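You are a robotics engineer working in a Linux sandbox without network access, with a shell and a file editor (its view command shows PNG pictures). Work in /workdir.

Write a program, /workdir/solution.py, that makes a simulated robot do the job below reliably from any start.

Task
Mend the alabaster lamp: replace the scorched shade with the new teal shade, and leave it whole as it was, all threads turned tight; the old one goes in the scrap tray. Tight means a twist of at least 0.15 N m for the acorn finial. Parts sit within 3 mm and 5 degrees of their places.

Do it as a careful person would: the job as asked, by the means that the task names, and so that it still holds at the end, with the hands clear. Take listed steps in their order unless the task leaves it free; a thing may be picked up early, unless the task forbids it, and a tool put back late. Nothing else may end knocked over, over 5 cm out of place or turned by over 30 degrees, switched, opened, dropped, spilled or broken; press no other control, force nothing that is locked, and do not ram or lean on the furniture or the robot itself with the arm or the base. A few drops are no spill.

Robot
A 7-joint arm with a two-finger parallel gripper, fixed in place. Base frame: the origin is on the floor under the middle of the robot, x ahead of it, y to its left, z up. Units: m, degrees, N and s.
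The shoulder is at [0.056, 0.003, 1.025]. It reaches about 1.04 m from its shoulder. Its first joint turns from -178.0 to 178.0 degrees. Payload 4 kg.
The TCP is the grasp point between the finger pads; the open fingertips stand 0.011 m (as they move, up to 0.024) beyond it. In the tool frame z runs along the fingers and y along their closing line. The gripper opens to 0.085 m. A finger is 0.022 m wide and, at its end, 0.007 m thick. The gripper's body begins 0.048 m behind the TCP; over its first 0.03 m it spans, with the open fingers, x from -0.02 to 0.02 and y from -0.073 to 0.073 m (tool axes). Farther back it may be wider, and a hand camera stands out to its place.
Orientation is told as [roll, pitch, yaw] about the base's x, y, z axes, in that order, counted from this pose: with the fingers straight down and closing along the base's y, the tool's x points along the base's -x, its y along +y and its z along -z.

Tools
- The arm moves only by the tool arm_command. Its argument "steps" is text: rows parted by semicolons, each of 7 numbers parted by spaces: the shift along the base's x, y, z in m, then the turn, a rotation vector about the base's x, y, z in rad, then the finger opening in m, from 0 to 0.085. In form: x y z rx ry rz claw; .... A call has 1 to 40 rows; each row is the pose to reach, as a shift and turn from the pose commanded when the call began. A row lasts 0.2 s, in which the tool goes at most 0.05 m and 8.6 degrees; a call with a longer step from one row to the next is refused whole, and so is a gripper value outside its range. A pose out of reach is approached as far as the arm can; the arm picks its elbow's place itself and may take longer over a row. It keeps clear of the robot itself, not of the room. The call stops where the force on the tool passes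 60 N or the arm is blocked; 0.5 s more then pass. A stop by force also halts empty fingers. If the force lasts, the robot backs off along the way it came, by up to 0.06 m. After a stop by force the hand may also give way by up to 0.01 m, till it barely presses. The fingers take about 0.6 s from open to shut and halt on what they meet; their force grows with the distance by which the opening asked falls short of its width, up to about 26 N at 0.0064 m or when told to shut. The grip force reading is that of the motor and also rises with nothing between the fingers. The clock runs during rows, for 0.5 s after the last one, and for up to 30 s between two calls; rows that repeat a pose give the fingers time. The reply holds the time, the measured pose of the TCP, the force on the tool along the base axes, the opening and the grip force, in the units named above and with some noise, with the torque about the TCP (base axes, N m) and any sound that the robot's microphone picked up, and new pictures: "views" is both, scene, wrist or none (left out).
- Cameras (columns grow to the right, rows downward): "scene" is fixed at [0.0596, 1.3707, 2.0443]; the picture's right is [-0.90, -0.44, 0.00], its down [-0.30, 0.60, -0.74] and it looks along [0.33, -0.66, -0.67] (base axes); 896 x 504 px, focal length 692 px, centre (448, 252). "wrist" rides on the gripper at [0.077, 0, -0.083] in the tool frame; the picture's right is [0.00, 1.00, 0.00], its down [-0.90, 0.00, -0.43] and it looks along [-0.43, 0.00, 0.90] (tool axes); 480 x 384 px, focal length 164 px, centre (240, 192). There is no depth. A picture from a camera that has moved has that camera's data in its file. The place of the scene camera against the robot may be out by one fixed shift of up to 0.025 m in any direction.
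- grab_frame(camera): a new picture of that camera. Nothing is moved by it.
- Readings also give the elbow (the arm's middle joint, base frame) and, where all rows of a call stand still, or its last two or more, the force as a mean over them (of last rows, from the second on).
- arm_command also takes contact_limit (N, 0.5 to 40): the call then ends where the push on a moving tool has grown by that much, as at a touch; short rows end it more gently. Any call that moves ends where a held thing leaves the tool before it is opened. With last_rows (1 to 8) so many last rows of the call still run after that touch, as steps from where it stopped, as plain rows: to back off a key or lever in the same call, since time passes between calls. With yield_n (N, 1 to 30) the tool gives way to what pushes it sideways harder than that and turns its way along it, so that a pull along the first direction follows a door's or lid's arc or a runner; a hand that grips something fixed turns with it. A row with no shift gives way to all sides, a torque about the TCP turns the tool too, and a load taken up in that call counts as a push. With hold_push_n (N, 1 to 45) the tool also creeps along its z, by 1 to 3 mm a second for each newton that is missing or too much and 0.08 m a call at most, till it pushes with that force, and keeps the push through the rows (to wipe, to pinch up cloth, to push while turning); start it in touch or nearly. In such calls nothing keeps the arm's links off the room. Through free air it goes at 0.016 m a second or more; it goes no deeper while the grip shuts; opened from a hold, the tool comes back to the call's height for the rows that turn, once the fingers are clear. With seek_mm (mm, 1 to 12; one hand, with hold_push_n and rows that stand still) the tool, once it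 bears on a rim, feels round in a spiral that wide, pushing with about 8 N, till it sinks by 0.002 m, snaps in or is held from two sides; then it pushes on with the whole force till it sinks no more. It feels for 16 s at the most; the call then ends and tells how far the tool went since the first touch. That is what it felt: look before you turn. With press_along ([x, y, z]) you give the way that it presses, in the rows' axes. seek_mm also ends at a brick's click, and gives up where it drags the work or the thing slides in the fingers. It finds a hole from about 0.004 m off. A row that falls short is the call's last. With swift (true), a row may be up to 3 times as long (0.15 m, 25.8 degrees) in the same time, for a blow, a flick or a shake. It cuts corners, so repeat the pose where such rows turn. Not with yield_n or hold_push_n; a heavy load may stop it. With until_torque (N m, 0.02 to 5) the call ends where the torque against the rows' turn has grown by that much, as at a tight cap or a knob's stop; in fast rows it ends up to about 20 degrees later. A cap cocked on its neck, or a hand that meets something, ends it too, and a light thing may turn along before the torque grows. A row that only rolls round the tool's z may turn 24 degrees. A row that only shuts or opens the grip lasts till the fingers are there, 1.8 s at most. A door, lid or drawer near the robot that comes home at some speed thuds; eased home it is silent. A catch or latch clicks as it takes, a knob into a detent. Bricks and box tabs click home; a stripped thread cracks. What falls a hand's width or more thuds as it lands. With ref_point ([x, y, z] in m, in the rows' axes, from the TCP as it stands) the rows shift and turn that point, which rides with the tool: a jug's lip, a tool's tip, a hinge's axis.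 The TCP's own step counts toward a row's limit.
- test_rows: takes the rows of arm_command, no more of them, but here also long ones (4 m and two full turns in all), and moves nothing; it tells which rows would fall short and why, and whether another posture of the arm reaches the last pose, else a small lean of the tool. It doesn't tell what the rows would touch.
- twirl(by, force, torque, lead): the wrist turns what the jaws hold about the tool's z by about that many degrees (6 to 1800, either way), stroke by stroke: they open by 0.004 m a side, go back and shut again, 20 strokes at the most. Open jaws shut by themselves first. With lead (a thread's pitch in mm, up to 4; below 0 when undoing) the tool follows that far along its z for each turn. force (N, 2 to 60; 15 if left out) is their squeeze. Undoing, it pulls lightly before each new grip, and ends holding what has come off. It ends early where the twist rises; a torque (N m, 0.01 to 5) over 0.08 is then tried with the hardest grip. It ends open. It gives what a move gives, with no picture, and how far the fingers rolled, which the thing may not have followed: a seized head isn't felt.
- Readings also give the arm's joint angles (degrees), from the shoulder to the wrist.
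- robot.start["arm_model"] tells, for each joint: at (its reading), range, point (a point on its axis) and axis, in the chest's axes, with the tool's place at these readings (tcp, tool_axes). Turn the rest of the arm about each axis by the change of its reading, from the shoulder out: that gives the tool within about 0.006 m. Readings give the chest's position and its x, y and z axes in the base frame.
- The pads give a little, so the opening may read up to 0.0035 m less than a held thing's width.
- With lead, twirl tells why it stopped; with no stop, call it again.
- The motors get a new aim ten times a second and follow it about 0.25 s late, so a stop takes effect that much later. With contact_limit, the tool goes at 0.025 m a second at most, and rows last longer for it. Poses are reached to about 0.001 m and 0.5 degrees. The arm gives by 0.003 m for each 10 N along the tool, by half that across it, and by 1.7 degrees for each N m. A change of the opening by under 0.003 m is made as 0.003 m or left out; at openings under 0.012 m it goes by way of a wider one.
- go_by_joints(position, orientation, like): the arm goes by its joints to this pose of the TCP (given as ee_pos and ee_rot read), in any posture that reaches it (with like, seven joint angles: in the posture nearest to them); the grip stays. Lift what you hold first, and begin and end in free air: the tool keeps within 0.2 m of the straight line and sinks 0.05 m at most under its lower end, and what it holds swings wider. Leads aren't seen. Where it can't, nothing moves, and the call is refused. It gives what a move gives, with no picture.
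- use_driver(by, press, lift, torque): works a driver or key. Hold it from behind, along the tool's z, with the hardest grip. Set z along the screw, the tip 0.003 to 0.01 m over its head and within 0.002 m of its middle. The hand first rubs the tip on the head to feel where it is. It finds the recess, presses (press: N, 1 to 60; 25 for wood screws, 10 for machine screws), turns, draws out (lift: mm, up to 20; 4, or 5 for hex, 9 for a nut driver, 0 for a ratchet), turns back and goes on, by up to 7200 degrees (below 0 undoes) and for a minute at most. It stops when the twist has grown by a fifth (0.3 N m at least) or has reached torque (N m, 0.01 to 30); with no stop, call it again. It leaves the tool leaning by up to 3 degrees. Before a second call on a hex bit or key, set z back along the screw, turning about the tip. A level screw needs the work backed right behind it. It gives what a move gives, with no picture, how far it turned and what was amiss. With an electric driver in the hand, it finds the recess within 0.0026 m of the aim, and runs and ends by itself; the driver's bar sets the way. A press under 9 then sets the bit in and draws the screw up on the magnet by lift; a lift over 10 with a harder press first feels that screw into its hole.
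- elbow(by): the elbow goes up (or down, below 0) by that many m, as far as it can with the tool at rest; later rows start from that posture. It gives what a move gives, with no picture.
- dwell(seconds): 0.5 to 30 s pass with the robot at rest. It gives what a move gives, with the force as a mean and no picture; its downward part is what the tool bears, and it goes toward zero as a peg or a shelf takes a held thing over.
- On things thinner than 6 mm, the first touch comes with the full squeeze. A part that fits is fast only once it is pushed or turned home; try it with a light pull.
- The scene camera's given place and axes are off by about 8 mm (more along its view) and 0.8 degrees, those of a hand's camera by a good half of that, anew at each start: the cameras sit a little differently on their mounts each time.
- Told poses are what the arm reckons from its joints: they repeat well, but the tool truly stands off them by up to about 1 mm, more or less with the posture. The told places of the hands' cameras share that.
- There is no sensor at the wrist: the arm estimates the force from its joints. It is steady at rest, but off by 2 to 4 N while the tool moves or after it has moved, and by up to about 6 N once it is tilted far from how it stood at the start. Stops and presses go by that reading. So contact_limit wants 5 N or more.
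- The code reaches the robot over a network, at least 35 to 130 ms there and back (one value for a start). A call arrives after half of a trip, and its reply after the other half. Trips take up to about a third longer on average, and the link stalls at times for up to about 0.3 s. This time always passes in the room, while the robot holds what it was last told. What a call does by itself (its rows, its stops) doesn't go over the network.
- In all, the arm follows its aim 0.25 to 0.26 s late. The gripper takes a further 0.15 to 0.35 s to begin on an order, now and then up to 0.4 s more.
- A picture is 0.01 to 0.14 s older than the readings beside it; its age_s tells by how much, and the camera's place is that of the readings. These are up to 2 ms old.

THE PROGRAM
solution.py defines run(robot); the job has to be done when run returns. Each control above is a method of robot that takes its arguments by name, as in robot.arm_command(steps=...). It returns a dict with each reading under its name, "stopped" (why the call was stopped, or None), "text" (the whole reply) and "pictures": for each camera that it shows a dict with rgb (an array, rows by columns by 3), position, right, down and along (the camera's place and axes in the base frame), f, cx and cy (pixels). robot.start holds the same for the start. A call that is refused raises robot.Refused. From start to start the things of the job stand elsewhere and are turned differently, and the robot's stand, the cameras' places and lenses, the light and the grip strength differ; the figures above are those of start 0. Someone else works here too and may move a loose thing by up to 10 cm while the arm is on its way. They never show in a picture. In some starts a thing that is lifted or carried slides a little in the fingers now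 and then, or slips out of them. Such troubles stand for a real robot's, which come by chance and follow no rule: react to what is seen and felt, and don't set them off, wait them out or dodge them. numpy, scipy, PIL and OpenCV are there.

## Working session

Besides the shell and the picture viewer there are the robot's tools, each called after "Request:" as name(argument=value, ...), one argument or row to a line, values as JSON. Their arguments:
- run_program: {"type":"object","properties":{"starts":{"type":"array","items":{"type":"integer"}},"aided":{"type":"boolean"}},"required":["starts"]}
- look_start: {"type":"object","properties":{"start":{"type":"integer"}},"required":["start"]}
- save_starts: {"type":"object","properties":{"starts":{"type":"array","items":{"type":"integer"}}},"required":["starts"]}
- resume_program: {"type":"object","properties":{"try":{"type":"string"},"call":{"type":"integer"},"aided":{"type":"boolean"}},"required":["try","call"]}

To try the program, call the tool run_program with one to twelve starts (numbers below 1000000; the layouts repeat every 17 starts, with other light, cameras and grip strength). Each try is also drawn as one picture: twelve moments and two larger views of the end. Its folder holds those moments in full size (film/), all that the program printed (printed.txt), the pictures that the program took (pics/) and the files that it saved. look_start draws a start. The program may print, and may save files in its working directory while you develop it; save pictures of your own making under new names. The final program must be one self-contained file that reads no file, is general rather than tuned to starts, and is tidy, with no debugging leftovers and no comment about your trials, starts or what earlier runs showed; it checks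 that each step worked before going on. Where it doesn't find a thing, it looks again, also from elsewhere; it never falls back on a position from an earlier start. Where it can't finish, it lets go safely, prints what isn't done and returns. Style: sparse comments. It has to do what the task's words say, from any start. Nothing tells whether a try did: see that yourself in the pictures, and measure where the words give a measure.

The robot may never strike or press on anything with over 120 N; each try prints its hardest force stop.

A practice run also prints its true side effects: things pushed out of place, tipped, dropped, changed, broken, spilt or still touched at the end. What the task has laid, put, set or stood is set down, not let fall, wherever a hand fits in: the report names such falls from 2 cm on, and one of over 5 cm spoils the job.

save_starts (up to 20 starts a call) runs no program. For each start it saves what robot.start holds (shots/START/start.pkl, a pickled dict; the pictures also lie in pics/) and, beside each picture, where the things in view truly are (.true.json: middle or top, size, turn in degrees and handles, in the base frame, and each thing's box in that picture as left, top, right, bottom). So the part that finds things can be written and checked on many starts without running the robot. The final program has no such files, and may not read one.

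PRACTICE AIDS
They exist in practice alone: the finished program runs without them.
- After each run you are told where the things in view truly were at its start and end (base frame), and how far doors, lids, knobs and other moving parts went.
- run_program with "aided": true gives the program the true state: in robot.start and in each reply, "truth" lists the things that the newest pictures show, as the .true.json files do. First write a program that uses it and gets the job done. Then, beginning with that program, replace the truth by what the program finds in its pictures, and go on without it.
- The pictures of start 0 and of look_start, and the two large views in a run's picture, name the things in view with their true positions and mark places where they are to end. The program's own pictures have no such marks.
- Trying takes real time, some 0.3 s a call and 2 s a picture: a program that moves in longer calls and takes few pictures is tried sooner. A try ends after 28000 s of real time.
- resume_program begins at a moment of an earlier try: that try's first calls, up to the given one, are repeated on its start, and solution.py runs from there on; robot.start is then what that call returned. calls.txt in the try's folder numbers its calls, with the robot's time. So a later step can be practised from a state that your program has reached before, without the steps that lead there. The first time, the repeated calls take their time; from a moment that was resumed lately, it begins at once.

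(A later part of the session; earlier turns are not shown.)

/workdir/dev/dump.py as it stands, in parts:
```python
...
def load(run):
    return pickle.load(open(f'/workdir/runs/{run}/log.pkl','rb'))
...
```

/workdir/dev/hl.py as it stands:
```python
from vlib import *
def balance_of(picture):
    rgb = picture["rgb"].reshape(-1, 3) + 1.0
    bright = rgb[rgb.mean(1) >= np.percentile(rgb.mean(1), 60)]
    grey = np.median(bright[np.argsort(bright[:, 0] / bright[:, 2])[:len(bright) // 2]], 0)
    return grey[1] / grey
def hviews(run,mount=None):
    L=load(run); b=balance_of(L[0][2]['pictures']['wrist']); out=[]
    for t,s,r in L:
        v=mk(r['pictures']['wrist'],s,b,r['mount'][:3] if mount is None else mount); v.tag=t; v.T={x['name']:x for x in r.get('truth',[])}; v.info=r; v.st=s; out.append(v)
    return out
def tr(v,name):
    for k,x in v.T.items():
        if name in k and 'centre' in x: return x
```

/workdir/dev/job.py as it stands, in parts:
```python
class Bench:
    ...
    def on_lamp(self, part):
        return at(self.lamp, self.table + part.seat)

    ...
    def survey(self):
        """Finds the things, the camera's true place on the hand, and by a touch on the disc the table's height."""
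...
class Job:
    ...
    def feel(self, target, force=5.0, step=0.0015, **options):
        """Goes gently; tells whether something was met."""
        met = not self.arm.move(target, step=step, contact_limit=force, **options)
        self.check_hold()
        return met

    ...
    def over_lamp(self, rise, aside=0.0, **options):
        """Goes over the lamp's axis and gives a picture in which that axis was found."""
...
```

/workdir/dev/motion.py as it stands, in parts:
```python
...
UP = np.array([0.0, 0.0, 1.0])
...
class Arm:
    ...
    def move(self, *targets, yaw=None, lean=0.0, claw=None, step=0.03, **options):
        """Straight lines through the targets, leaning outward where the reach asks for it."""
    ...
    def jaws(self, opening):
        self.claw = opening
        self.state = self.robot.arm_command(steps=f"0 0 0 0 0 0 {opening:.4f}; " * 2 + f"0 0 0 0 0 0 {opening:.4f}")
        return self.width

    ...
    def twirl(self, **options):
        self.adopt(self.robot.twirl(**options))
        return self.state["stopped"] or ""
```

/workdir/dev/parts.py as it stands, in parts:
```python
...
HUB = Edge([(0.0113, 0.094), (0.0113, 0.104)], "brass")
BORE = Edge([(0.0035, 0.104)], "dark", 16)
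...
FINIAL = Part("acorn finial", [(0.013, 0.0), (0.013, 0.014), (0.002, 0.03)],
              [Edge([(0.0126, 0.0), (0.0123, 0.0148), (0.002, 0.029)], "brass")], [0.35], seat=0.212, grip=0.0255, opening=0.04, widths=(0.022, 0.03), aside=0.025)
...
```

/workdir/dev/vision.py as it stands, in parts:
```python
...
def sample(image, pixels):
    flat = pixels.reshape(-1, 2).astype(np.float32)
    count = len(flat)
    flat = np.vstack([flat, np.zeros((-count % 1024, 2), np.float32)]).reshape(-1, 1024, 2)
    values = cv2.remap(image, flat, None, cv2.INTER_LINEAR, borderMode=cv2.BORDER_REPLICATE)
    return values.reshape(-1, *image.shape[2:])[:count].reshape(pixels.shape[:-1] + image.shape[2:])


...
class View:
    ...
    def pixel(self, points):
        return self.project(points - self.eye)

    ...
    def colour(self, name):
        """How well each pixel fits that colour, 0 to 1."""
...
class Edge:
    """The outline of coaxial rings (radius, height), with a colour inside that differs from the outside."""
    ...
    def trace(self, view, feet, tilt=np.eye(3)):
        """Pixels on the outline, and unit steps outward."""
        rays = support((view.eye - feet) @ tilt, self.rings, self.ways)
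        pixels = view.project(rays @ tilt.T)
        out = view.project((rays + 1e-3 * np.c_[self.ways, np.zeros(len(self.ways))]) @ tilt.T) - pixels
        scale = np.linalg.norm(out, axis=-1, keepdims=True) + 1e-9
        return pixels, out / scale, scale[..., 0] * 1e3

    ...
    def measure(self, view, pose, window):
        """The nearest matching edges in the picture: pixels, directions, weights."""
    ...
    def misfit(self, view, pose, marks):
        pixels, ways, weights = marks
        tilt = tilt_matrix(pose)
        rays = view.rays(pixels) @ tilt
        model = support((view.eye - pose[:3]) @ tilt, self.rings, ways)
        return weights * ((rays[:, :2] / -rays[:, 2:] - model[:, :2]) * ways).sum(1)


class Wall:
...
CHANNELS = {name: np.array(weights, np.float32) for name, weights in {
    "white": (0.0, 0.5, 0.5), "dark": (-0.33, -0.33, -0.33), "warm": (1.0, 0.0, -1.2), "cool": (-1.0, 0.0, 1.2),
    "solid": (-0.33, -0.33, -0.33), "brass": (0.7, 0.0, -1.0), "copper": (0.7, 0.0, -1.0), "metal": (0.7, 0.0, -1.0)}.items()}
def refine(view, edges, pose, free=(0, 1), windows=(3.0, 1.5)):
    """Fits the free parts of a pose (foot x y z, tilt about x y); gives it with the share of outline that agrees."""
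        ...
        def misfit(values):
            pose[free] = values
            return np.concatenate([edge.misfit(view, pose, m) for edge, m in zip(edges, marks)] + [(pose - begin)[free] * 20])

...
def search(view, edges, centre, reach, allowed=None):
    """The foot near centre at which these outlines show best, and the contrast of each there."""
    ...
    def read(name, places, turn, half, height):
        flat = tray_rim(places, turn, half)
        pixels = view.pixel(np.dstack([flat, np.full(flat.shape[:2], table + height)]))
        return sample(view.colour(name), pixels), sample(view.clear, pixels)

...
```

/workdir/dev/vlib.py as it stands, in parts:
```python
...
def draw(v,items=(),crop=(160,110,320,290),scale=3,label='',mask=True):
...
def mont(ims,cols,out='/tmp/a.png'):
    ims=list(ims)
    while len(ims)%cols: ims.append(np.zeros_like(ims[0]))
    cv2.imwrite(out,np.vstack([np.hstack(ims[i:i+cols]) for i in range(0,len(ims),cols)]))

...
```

```bash
cd /workdir/dev; cat > expD.py <<'E'


def run(robot):
    job = Job(robot); bench, arm = job.bench, job.arm
    bench.survey()
    job.over_lamp(0.275, claw=0.045)
    foot = bench.on_lamp(FINIAL)
    job.feel(foot + (FINIAL.grip + 0.001) * UP, force=7.0, step=0.003)
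    log = open('exp.txt', 'w')
    def say(tag):
        s = arm.state
        T = {x['name']: x for x in robot.grab_frame(camera='wrist')['truth']}
        print(tag, s['stopped'], s.get('fingers rolled'), s['ee_pos'], s['force'], s['finger_force'], {k[-6:]: (x['centre'], x['yaw']) for k, x in T.items() if 'centre' in x and ('finial' in k or 'rosette' in k)}, file=log, flush=True)
    arm.twirl(by=-90, lead=-1); say('loosen')
    for by in (-1800, -900, -900):
        stop = arm.twirl(by=by, lead=-1, torque=0.1); say('twirl')
        if stop: break
    if 'come off' not in stop:
        arm.jaws(0.0); say('shut')
        for k in range(8):
            arm.move(arm.aim + 0.001 * UP); say('pull')
E
cat motion.py vision.py parts.py job.py expD.py harness.py > ../solution.py; python3 -m py_compile ../solution.py
```

```text
(no output)
```

Request:
run_program(
  starts=[7,24,41,4],
  aided=true,
)

```text
start 7: the program ran to its end; ended at 259 s after 27 calls; force stops 0; side effects: mend finial is still touched; picture: runs/020_start7/film.png
truly, at the start (base frame, m): new teal shade middle [0.629, 0.245, 0.792], turned 80.0 degrees; diffuser disc middle [0.67, 0.0, 0.936], turned -90.0 degrees; copper rosette middle [0.67, 0.0, 0.947], turned -90.0 degrees; acorn finial middle [0.67, 0.0, 0.967], turned -90.0 degrees; scorched shade middle [0.67, 0.001, 0.878], turned -90.0 degrees; scrap tray top [0.65, -0.32, 0.743], turned -90.0 degrees
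truly, at the end (base frame, m): new teal shade middle [0.629, 0.245, 0.792], turned 80.0 degrees; diffuser disc middle [0.67, 0.0, 0.936], turned -90.0 degrees; copper rosette middle [0.67, 0.0, 0.947], turned -90.0 degrees; acorn finial middle [0.67, 0.0, 0.978], turned 79.0 degrees; scorched shade middle [0.67, 0.001, 0.878], turned -90.0 degrees; scrap tray top [0.65, -0.32, 0.743], turned -90.0 degrees; pygmy bulb middle [0.67, 0.0, 0.859], turned -90.0 degrees; alabaster lamp base middle [0.67, 0.0, 0.85], turned -90.0 degrees; leaflet middle [0.921, 0.263, 0.873], turned -86.0 degrees; scrap tray middle [0.65, -0.32, 0.755], turned -90.0 degrees

start 24: the program ran to its end; ended at 261 s after 27 calls; force stops 0; side effects: mend finial is still touched; picture: runs/020_start24/film.png
truly, at the start (base frame, m): new teal shade middle [0.629, 0.245, 0.792], turned 80.0 degrees; diffuser disc middle [0.67, 0.0, 0.936], turned -90.0 degrees; copper rosette middle [0.67, 0.0, 0.947], turned -90.0 degrees; acorn finial middle [0.67, 0.0, 0.967], turned -90.0 degrees; scorched shade middle [0.67, 0.001, 0.878], turned -90.0 degrees; scrap tray top [0.65, -0.32, 0.743], turned -90.0 degrees
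truly, at the end (base frame, m): new teal shade middle [0.629, 0.245, 0.792], turned 80.0 degrees; diffuser disc middle [0.67, 0.0, 0.936], turned -90.0 degrees; copper rosette middle [0.67, 0.0, 0.947], turned -90.0 degrees; acorn finial middle [0.67, 0.0, 0.978], turned 80.0 degrees; scorched shade middle [0.67, 0.001, 0.878], turned -90.0 degrees; scrap tray top [0.65, -0.32, 0.743], turned -90.0 degrees; pygmy bulb middle [0.67, 0.0, 0.859], turned -90.0 degrees; alabaster lamp base middle [0.67, 0.0, 0.85], turned -90.0 degrees; leaflet middle [0.921, 0.263, 0.873], turned -86.0 degrees; scrap tray middle [0.65, -0.32, 0.755], turned -90.0 degrees

start 41: the program ran to its end; ended at 260 s after 27 calls; force stops 0; side effects: mend finial is still touched; picture: runs/020_start41/film.png
truly, at the start (base frame, m): new teal shade middle [0.629, 0.245, 0.792], turned 80.0 degrees; diffuser disc middle [0.67, 0.0, 0.936], turned -90.0 degrees; copper rosette middle [0.67, 0.0, 0.947], turned -90.0 degrees; acorn finial middle [0.67, 0.0, 0.967], turned -90.0 degrees; scorched shade middle [0.67, 0.001, 0.878], turned -90.0 degrees; scrap tray top [0.65, -0.32, 0.743], turned -90.0 degrees
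truly, at the end (base frame, m): new teal shade middle [0.629, 0.245, 0.792], turned 80.0 degrees; diffuser disc middle [0.67, 0.0, 0.936], turned -90.0 degrees; copper rosette middle [0.67, 0.0, 0.947], turned -90.0 degrees; acorn finial middle [0.67, 0.0, 0.977], turned 79.0 degrees; scorched shade middle [0.67, 0.001, 0.878], turned -90.0 degrees; scrap tray top [0.65, -0.32, 0.743], turned -90.0 degrees; pygmy bulb middle [0.67, 0.0, 0.859], turned -90.0 degrees; alabaster lamp base middle [0.67, 0.0, 0.85], turned -90.0 degrees; leaflet middle [0.921, 0.263, 0.873], turned -86.0 degrees; scrap tray middle [0.65, -0.32, 0.755], turned -90.0 degrees

start 4: the program ran to its end; ended at 257 s after 27 calls; force stops 0; side effects: mend finial is still touched; picture: runs/020_start4/film.png
truly, at the start (base frame, m): new teal shade middle [0.637, 0.495, 0.792], turned -27.0 degrees; diffuser disc middle [0.67, 0.2, 0.936], turned -90.0 degrees; copper rosette middle [0.67, 0.2, 0.947], turned -90.0 degrees; acorn finial middle [0.67, 0.2, 0.967], turned -90.0 degrees; scorched shade middle [0.67, 0.201, 0.878], turned -90.0 degrees; scrap tray top [0.65, -0.12, 0.743], turned -90.0 degrees; pygmy bulb middle [0.67, 0.2, 0.859], turned -90.0 degrees
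truly, at the end (base frame, m): new teal shade middle [0.637, 0.495, 0.792], turned -27.0 degrees; diffuser disc middle [0.67, 0.2, 0.936], turned -90.0 degrees; copper rosette middle [0.67, 0.2, 0.947], turned -90.0 degrees; acorn finial middle [0.67, 0.199, 0.978], turned 85.0 degrees; scorched shade middle [0.67, 0.201, 0.878], turned -90.0 degrees; scrap tray top [0.65, -0.12, 0.743], turned -90.0 degrees; pygmy bulb middle [0.67, 0.2, 0.859], turned -90.0 degrees; alabaster lamp base middle [0.67, 0.2, 0.85], turned -90.0 degrees; scrap tray middle [0.65, -0.12, 0.755], turned -90.0 degrees
```

```bash
cd /workdir/runs; for s in 7 24 41 4; do echo "-- $s"; cut -c1-230 020_start$s/exp.txt; done
```

```text
-- 7
loosen None -90.0 [0.6703, 0.0002, 0.9788] [-0.1, -0.3, -0.5] 0.1 {'osette': ([0.67, 0.0, 0.947], -90.0), 'finial': ([0.67, 0.0, 0.967], 0.0)}
twirl None -800.0 [0.67, -0.0007, 0.9814] [0.6, 0.2, -2.1] 0.0 {'osette': ([0.67, 0.0, 0.947], -90.0), 'finial': ([0.67, 0.0, 0.969], 80.0)}
twirl None -720.0 [0.67, -0.0007, 0.9832] [1.0, 1.3, -1.3] 0.0 {'osette': ([0.67, 0.0, 0.947], -90.0), 'finial': ([0.67, 0.0, 0.971], 80.0)}
twirl it has come off its thread and is still held -720.0 [0.6705, -0.0007, 0.9904] [0.4, 1.7, -2.8] 43.0 {'osette': ([0.67, 0.0, 0.947], -90.0), 'finial': ([0.67, 0.0, 0.978], 79.0)}
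-- 24
loosen None -90.0 [0.671, 0.0004, 0.9788] [-0.1, 0.2, 0.8] 0.1 {'osette': ([0.67, 0.0, 0.947], -90.0), 'finial': ([0.67, 0.0, 0.967], 0.0)}
twirl None -800.0 [0.6701, -0.0002, 0.9811] [-0.1, 0.6, 1.0] 0.2 {'osette': ([0.67, 0.0, 0.947], -90.0), 'finial': ([0.67, 0.0, 0.969], 80.0)}
twirl None -720.0 [0.6707, 0.0, 0.9833] [-0.5, 0.6, 0.0] 0.0 {'osette': ([0.67, 0.0, 0.947], -90.0), 'finial': ([0.67, 0.0, 0.971], 80.0)}
twirl it has come off its thread and is still held -720.0 [0.6707, 0.0005, 0.9895] [-0.6, -0.2, -0.1] 41.8 {'osette': ([0.67, 0.0, 0.947], -90.0), 'finial': ([0.67, 0.0, 0.978], 80.0)}
-- 41
loosen None -90.0 [0.6697, -0.0008, 0.9787] [-0.1, 0.3, -1.9] 0.0 {'osette': ([0.67, 0.0, 0.947], -90.0), 'finial': ([0.67, 0.0, 0.967], 0.0)}
twirl None -800.0 [0.6698, -0.0005, 0.9815] [-0.1, -2.8, -1.7] 0.1 {'osette': ([0.67, 0.0, 0.947], -90.0), 'finial': ([0.67, 0.0, 0.969], 80.0)}
twirl None -720.0 [0.6701, -0.0008, 0.984] [1.1, -1.1, 1.0] 0.1 {'osette': ([0.67, 0.0, 0.947], -90.0), 'finial': ([0.67, 0.0, 0.971], 80.0)}
twirl it has come off its thread and is still held -720.0 [0.6699, -0.0006, 0.991] [-1.0, -1.2, -2.1] 40.1 {'osette': ([0.67, 0.0, 0.947], -90.0), 'finial': ([0.67, 0.0, 0.977], 79.0)}
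-- 4
loosen None -90.0 [0.671, 0.2001, 0.9792] [0.0, -1.1, 0.6] 0.0 {'osette': ([0.67, 0.2, 0.947], -90.0), 'finial': ([0.67, 0.2, 0.967], 0.0)}
twirl None -790.0 [0.671, 0.1997, 0.9816] [-0.9, -1.3, -0.6] 0.2 {'osette': ([0.67, 0.2, 0.947], -90.0), 'finial': ([0.67, 0.2, 0.969], 70.0)}
twirl None -730.0 [0.6704, 0.1997, 0.9839] [0.3, -0.7, -0.9] 0.0 {'osette': ([0.67, 0.2, 0.947], -90.0), 'finial': ([0.67, 0.2, 0.971], 82.0)}
twirl it has come off its thread and is still held -720.0 [0.6707, 0.199, 0.9903] [-0.4, -0.9, -1.0] 27.7 {'osette': ([0.67, 0.2, 0.947], -90.0), 'finial': ([0.67, 0.199, 0.978], 85.0)}
```

```bash
cd /workdir/dev; python3 - <<'E'
s=open('expD.py').read()
a=s.index("    arm.twirl(by=-90")
s=s[:a]+'''    for by in (-900, -900, -900):
        stop = arm.twirl(by=by, lead=-1)
        if stop: break
    say('plain')
    if not stop:
        stop = arm.twirl(by=-360, lead=-1, torque=0.1); say('twirl')
    if 'come off' not in stop:
        arm.jaws(0.0); say('shut')
        for k in range(8):
            arm.move(arm.aim + 0.001 * UP); say('pull')
'''
open('expD.py','w').write(s)
E
cat motion.py vision.py parts.py job.py expD.py harness.py > ../solution.py; python3 -m py_compile ../solution.py
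```

```text
(no output)
```

Request:
run_program(
  starts=[7],
  aided=true,
)

```text
start 7: the program ran to its end; ended at 292 s after 43 calls; force stops 0; side effects: mend finial is still touched; picture: runs/021_start7/film.png
truly, at the start (base frame, m): new teal shade middle [0.629, 0.245, 0.792], turned 80.0 degrees; diffuser disc middle [0.67, 0.0, 0.936], turned -90.0 degrees; copper rosette middle [0.67, 0.0, 0.947], turned -90.0 degrees; acorn finial middle [0.67, 0.0, 0.967], turned -90.0 degrees; scorched shade middle [0.67, 0.001, 0.878], turned -90.0 degrees; scrap tray top [0.65, -0.32, 0.743], turned -90.0 degrees
truly, at the end (base frame, m): new teal shade middle [0.629, 0.245, 0.792], turned 80.0 degrees; diffuser disc middle [0.67, 0.001, 0.936], turned -80.0 degrees; copper rosette middle [0.669, 0.002, 0.947], turned -80.0 degrees; acorn finial middle [0.67, 0.0, 0.981], turned 88.0 degrees; scorched shade middle [0.67, 0.002, 0.878], turned -80.0 degrees; scrap tray top [0.65, -0.32, 0.743], turned -90.0 degrees; pygmy bulb middle [0.67, 0.002, 0.859], turned -79.0 degrees; alabaster lamp base middle [0.67, 0.002, 0.85], turned -79.0 degrees; leaflet middle [0.921, 0.263, 0.873], turned -86.0 degrees; scrap tray middle [0.65, -0.32, 0.755], turned -90.0 degrees
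```

```bash
cd /workdir/runs; cut -c1-250 021_start7/exp.txt
```

```text
plain None -720.0 [0.6704, -0.0004, 0.9851] [-0.1, 1.4, -0.5] 0.0 {'osette': ([0.67, 0.0, 0.947], -90.0), 'finial': ([0.67, 0.0, 0.973], 79.0)}
twirl the twist at the wrist rose to the torque asked for -2.0 [0.6709, -0.0006, 0.9846] [0.8, 0.7, -1.5] 0.1 {'osette': ([0.67, 0.0, 0.947], -80.0), 'finial': ([0.67, 0.0, 0.973], 88.0)}
shut None None [0.6709, -0.0006, 0.9847] [1.1, 0.7, -1.4] 42.5 {'osette': ([0.67, 0.0, 0.947], -80.0), 'finial': ([0.67, 0.0, 0.973], 88.0)}
pull None None [0.6709, -0.0006, 0.9847] [0.2, -0.7, -4.5] 42.6 {'osette': ([0.67, 0.0, 0.947], -80.0), 'finial': ([0.67, 0.0, 0.974], 88.0)}
pull None None [0.6707, -0.0001, 0.9869] [0.3, 0.2, 0.0] 43.0 {'osette': ([0.669, 0.002, 0.947], -80.0), 'finial': ([0.67, 0.0, 0.975], 88.0)}
pull None None [0.6704, -0.0001, 0.9875] [0.1, 0.6, -0.6] 42.4 {'osette': ([0.669, 0.002, 0.947], -80.0), 'finial': ([0.67, 0.0, 0.976], 88.0)}
pull None None [0.6708, -0.0003, 0.9886] [-0.8, 0.9, -1.6] 42.5 {'osette': ([0.669, 0.002, 0.947], -80.0), 'finial': ([0.67, 0.0, 0.977], 88.0)}
pull None None [0.6708, -0.0003, 0.9895] [-1.0, 1.0, -2.3] 42.2 {'osette': ([0.669, 0.002, 0.947], -80.0), 'finial': ([0.67, 0.0, 0.978], 88.0)}
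pull None None [0.6709, -0.0001, 0.9904] [-0.4, 0.7, -2.7] 43.5 {'osette': ([0.669, 0.002, 0.947], -80.0), 'finial': ([0.67, 0.0, 0.979], 88.0)}
pull None None [0.6709, -0.0002, 0.9915] [-0.8, 0.3, -3.3] 43.0 {'osette': ([0.669, 0.002, 0.947], -80.0), 'finial': ([0.67, 0.0, 0.979], 88.0)}
pull None None [0.6708, -0.0002, 0.9924] [-1.3, 0.1, -1.9] 42.7 {'osette': ([0.669, 0.002, 0.947], -80.0), 'finial': ([0.67, 0.0, 0.981], 88.0)}
```

```bash
cd /workdir/dev; cat > t14.py <<'E'
from hl import *
ims=[]
for s in (1,2,3,4,7,8,11,13):
    V=hviews(f'018_start{s}'); v=[v for v in V if v.tag=='ffini:put_on'][0]; t=tr(v,'finial'); c=np.array(t['centre'])-[0,0,0.015]
    foot=v.tcp+Rotation.from_euler('xyz',v.st['ee_rot'],degrees=True).apply(v.info['offset'])
    e=FINIAL.edges[0]; p=refine(v,[e],foot)[0]
    print(s,np.round((foot-c)*1000,1),np.round((p[:3]-c)*1000,1))
    ims.append(draw(v,[(e.trace(v,p[:3])[0],(0,255,0)),(e.measure(v,p,1.5)[0],(0,0,255))],crop=(210,185,270,255),scale=7,label=str(s)))
mont(ims,4)
E
python3 t14.py
```

```text
1 [-1.8 -0.3 -0.8] [-2.5  0.  -0.8]
2 [-0.2 -0.  -0.1] [-0.4 -2.4 -0.1]
3 [-0.5 -0.7 -0.2] [ 0.3 -0.6 -0.2]
4 [0.2 0.2 0.9] [-1.8  0.8  0.9]
7 [-2.  -0.9  0.8] [-0.3 -1.3  0.8]
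8 [-0.7 -0.3  1.7] [-0.9  0.5  1.7]
11 [-1.4 -1.2 -0.3] [-1.5 -1.5 -0.3]
13 [-0.7 -0.1 -0.1] [-0.3 -0.6 -0.1]
```

View /tmp/a.png

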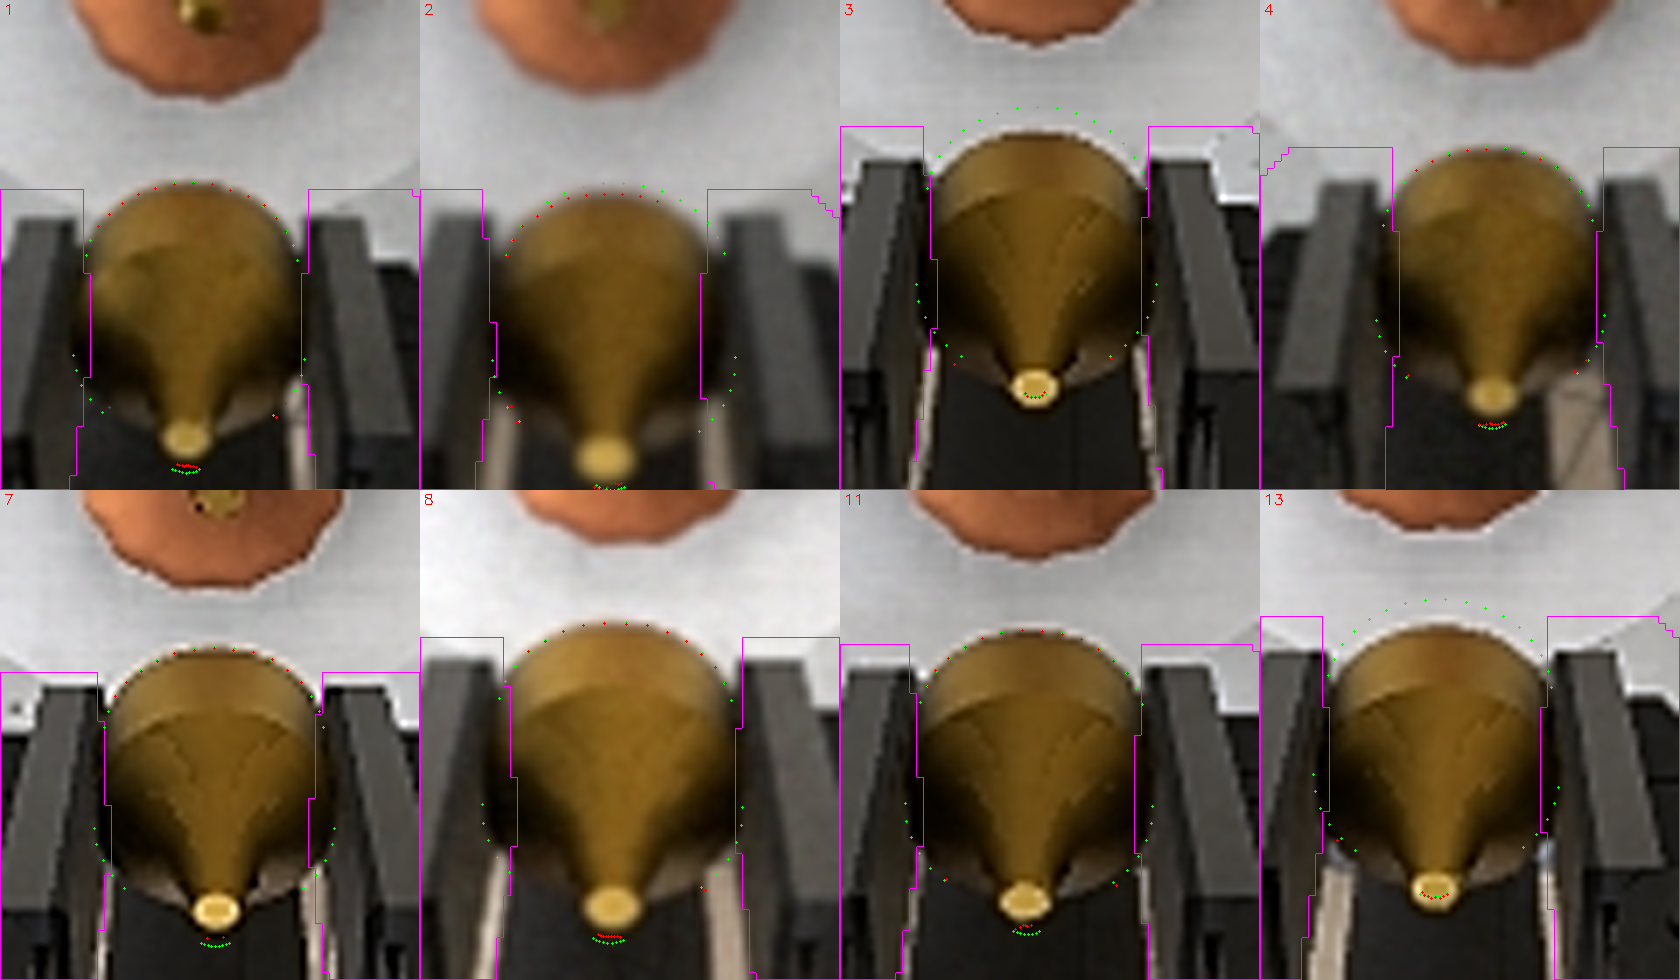

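```bash
cd /workdir/dev; cat > t15.py <<'E'
from hl import *
CHANNELS['glint']=np.array([0.5,0.5,0],np.float32)
rows=[]
for s in (1,2,3,4,7,8,11,13,6):
    V=hviews(f'018_start{s}'); out=[]
    for v in [v for v in V if v.tag=='ffini:put_on'][:6]:
        t=tr(v,'finial'); c=np.array(t['centre'])-[0,0,0.015]
        foot=v.tcp+Rotation.from_euler('xyz',v.st['ee_rot'],degrees=True).apply(v.info['offset'])
        TIP=Edge([(0.0019,0.03)],'brass',16); f,sc=search(v,[TIP],foot,0.006); p,q=refine(v,[TIP],f)
        def base(r):
            e=Edge([(r,0.0),(r,0.014)],'brass',72); e.ways=e.ways[e.ways@v.tool[:2,0]>0.5]; return e
        b,qb=refine(v,[base(0.0112)],p[:3],windows=(4,2,1.5))
        out.append(np.r_[(p[:2]-c[:2])@v.tool[:2,:2],(b[:2]-p[:2])@v.tool[:2,:2],(p[:2]-v.tcp[:2])@v.tool[:2,:2]]*1000)
    out=np.array(out); print(s,'tip-truth',out[:,:2].mean(0).round(1),'base-tip',out[:,2:4].mean(0).round(1),out[:,2:4].std(0).round(1),'tip in tool',out[:,4:].mean(0).round(1),sc.round(2),q,round(qb,1)); rows.append(out.mean(0))
print(np.mean(rows,0).round(2))
E
python3 t15.py
```

```text
1 tip-truth [-0.5 -1. ] base-tip [-0.3 -0.1] [0.1 0.1] tip in tool [ 1.6 -0.6] [0.62] 0.8125 1.0
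2 tip-truth [0.7 1.4] base-tip [-1.5 -0.2] [0.2 0.3] tip in tool [1.1 1.2] [0.57] 1.0 0.9
3 tip-truth [-1.   0.5] base-tip [-0.3 -0.2] [0.5 0.4] tip in tool [-0.2 -0.1] [0.61] 0.75 0.8
4 tip-truth [-0.1 -1.1] base-tip [-0.1  0.3] [0.1 0.2] tip in tool [ 0.7 -1.1] [0.62] 0.8125 0.9
7 tip-truth [3.  1.2] base-tip [-1.8 -0.2] [1.1 0.4] tip in tool [4.6 0.7] [0.36] 0.4375 0.9
8 tip-truth [ 0.8 -1. ] base-tip [-0.5 -0. ] [0.3 0.2] tip in tool [ 2.2 -0.7] [0.6] 0.6875 0.8
11 tip-truth [0. 1.] base-tip [-0.2  0.1] [0.1 0.1] tip in tool [1.2 0.1] [0.64] 0.8125 0.8
13 tip-truth [-1.7  0.8] base-tip [-0.6 -0.5] [1.  0.4] tip in tool [-0.6  1. ] [0.5] 0.75 0.9
6 tip-truth [ 0.4 -0.8] base-tip [-0.7 -0.5] [0.2 0.1] tip in tool [ 1.6 -0.3] [0.57] 0.875 0.8
[ 0.17  0.11 -0.66 -0.15  1.36  0.02]
```

```bash
cd /workdir/dev; cat > t16.py <<'E'
from hl import *
ims=[]
for s in (5,3,11,1):
    V=hviews(f'018_start{s}'); v=[v for v in V if v.tag=='fshad:put_on'][0]; t=tr(v,'teal'); c=np.array(t['centre'])-[0,0,0.052]
    foot=v.tcp+Rotation.from_euler('xyz',v.st['ee_rot'],degrees=True).apply(v.info['offset'])
    f,sc=search(v,[HUB,BORE],foot,0.005); print(s,np.round((foot-c)*1000,1),sc.round(2),t['tilt'])
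    ims.append(draw(v,[(HUB.trace(v,foot)[0],(0,255,0)),(BORE.trace(v,foot)[0],(0,0,255))],crop=(190,150,290,270),scale=4,label=str(s)))
    m=v.colour('brass'); ims.append(cv2.resize((np.dstack([m]*3)*255).astype(np.uint8)[150:270,190:290],None,fx=4,fy=4))
mont(ims,4)
E
python3 t16.py; cp /tmp/a.png /tmp/b.png
```

```text
5 [ 1.9 -2.4  2. ] [0.18 0.47] 2
3 [-0.5 -0.7  1.8] [0.07 0.42] 0
11 [ 0.7 -1.3  1.5] [0.11 0.48] 0
1 [-0.3  0.1  0.4] [0.57 0.07] 0
```

View /tmp/b.png

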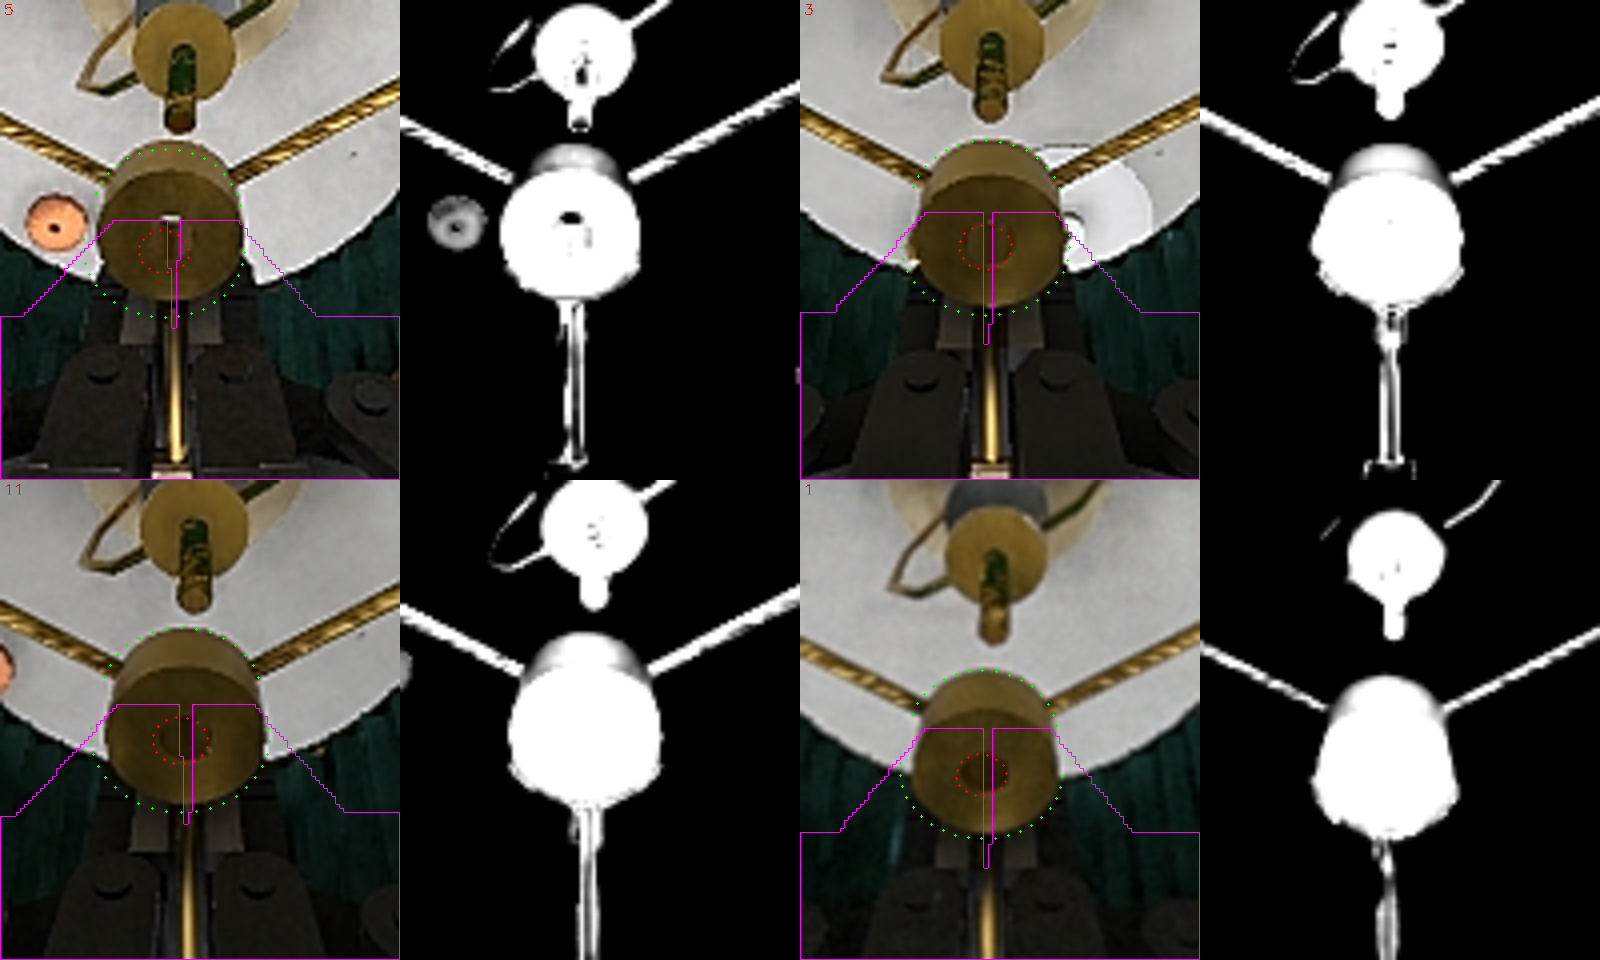

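```bash
cd /workdir/dev; cat > t17.py <<'E'
from hl import *
D=[];ims=[]
for s in (1,2,3,4,7,8,11,13,6):
    V=hviews(f'018_start{s}'); n=0
    for v in V:
        t=tr(v,'finial')
        if t and t['centre'][2]<0.757 and t['tilt']==0 and np.linalg.norm(v.eye-t['centre'])<0.26 and n<7:
            c=np.array(t['centre'])-[0,0,0.015]
            if sample(v.clear,v.pixel(c+[0,0,0.01])[None])[0]<0.9: continue
            p=refine(v,FINIAL.edges,c)[0]; D.append((v,p,c)); n+=1
            ang=np.degrees(np.arctan2(np.linalg.norm((v.eye-c)[:2]),v.eye[2]-c[2]))
            if s in(3,7) and len(ims)<12:
                q=v.pixel(c+[0,0,0.013]).astype(int); ims.append(draw(v,[],crop=(q[0]-25,q[1]-25,q[0]+25,q[1]+25),scale=5,label=f'{ang:.0f}',mask=False))
mont(ims,6); print(len(D))
make=lambda x:Edge([(x[0],0),(x[1],x[2]),(x[3],x[4]),(0.002,x[5])],'brass',48)
x=np.array([0.0107,0.0124,0.004,0.0124,0.0148,0.03])
for w in (2,1.5,1.5):
    e=make(x); P=[refine(v,[e],p[:3])[0] for v,p,c in D]; M=[e.measure(v,p,w) for (v,_,c),p in zip(D,P)]
    def mis(y):
        e=make(y[:6]); return np.concatenate([e.misfit(v,p+np.r_[d,0,0,0],m) for (v,_,c),p,m,d in zip(D,P,M,y[6:].reshape(-1,2))]+[(y[:6]-x)*100,(np.array([p[:2]-c[:2] for (v,_,c),p in zip(D,P)])+y[6:].reshape(-1,2)).ravel()*500])
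    f=least_squares(mis,np.r_[x,np.zeros(2*len(D))],loss='cauchy',f_scale=0.4,x_scale=1e-3,max_nfev=12); x=f.x[:6]; print((x*1000).round(1),np.median(abs(f.fun)).round(2))
E
time python3 t17.py
```

```text
49
[10.7 11.2 -0.5 12.4 15.2 28.1] 0.19
[10.7 11.4  0.1 12.5 15.1 28.1] 0.18
[10.7 11.4  0.1 12.5 15.1 28.1] 0.17
real	0m13.204s
user	0m15.727s
sys	0m0.571s
```

View /tmp/a.png

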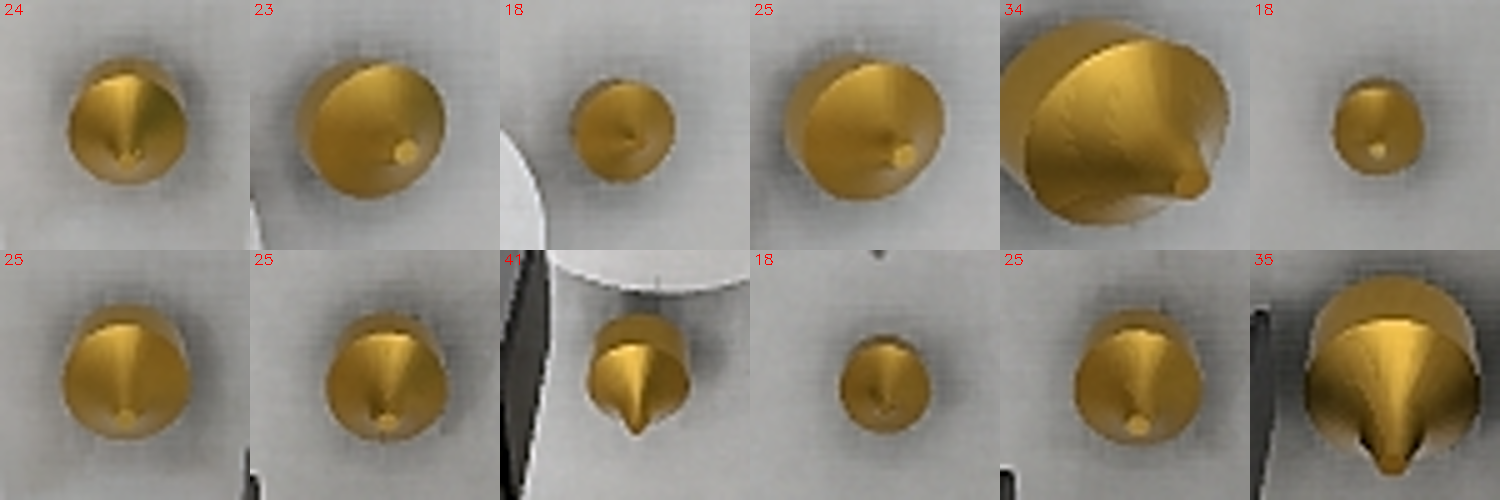

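```bash
cd /workdir/dev; cat > t18.py <<'E'
from hl import *
import sys,glob
H={'fini':('finial',0.015),'rose':('rosette',0.005),'disc':('disc',0.006),'shad':('teal',0.052),'shadO':('scorched',0.052)}
for run in sorted(glob.glob(f'/workdir/runs/{sys.argv[1]}_*')):
    run=run.split('/')[-1]; out=[]; n=0
    for i,(t,s,r) in enumerate(load(run)):
        k=t.split(':')[0][1:]
        if k in H and s['finger_force']>5:
            T=[x for x in r['truth'] if H[k][0] in x['name'] and 'centre' in x]
            if not T: continue
            n+=1; d=np.array(T[0]['centre'])-[0,0,H[k][1]]-s['ee_pos']-Rotation.from_euler('xyz',s['ee_rot'],degrees=True).apply(r['offset'])
            if abs(d[2])>0.0025 or T[0]['tilt']>2: out.append(f"{i}:{t} {np.round(d*1000).astype(int).tolist()} t{T[0]['tilt']}")
    print(run,n,out[:5])
E
python3 t18.py 018; grep -n "set_down>feel.*stopped" ../runs/018_start*/trace.txt | awk '{print $2, $6}' | sed 's/:[^ ]*//; s/]//' | sort | awk '{a[$1]=a[$1]" "$2} END{for(k in a) print k, a[k]}' | cut -c1-330
```

```text
018_start1 14 []
018_start11 21 []
018_start13 24 ['59:ffini:put_on>over_lamp [1, 1, 3] t0', '60:ffini:put_on [0, 1, 3] t0', '61:ffini:put_on>lay_aside [4, 1, 3] t0']
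018_start2 31 []
018_start3 51 []
018_start4 28 []
018_start5 24 []
018_start6 18 []
018_start7 42 []
018_start8 31 ['19:fshad:put_on>over_lamp [-2, 2, -3] t1', '46:ffini:put_on>over_lamp [1, -1, -1] t3', '47:ffini:put_on [1, -1, -1] t3', '48:ffini:put_on>over_lamp [2, -1, -1] t3', '49:ffini:put_on [2, -1, -1] t3']
rfini  [-0.1, [-0.1, [0.0, [0.0, [0.0, [0.0, [0.1, [0.1, [0.1, [0.2,
rrose  [-0.1, [-0.1, [-0.1, [-0.1, [0.0, [0.0, [0.1, [0.1, [0.1, [0.2,
ffini  [-0.1, [-0.1, [-0.2, [0.0, [0.0, [0.0, [0.0, [0.0, [0.0, [0.0, [0.0, [0.0, [0.0, [0.0, [0.1, [0.1, [0.1, [0.1, [0.1, [0.2, [0.2, [0.3,
rdisc  [-0.1, [0.0, [0.0, [0.0, [0.0, [0.0, [0.0, [0.1, [0.1, [0.1,
rshadO  [-0.1, [-0.1, [-0.1, [-0.1, [-0.1, [-0.2, [0.0, [0.0, [0.0, [0.1,
```

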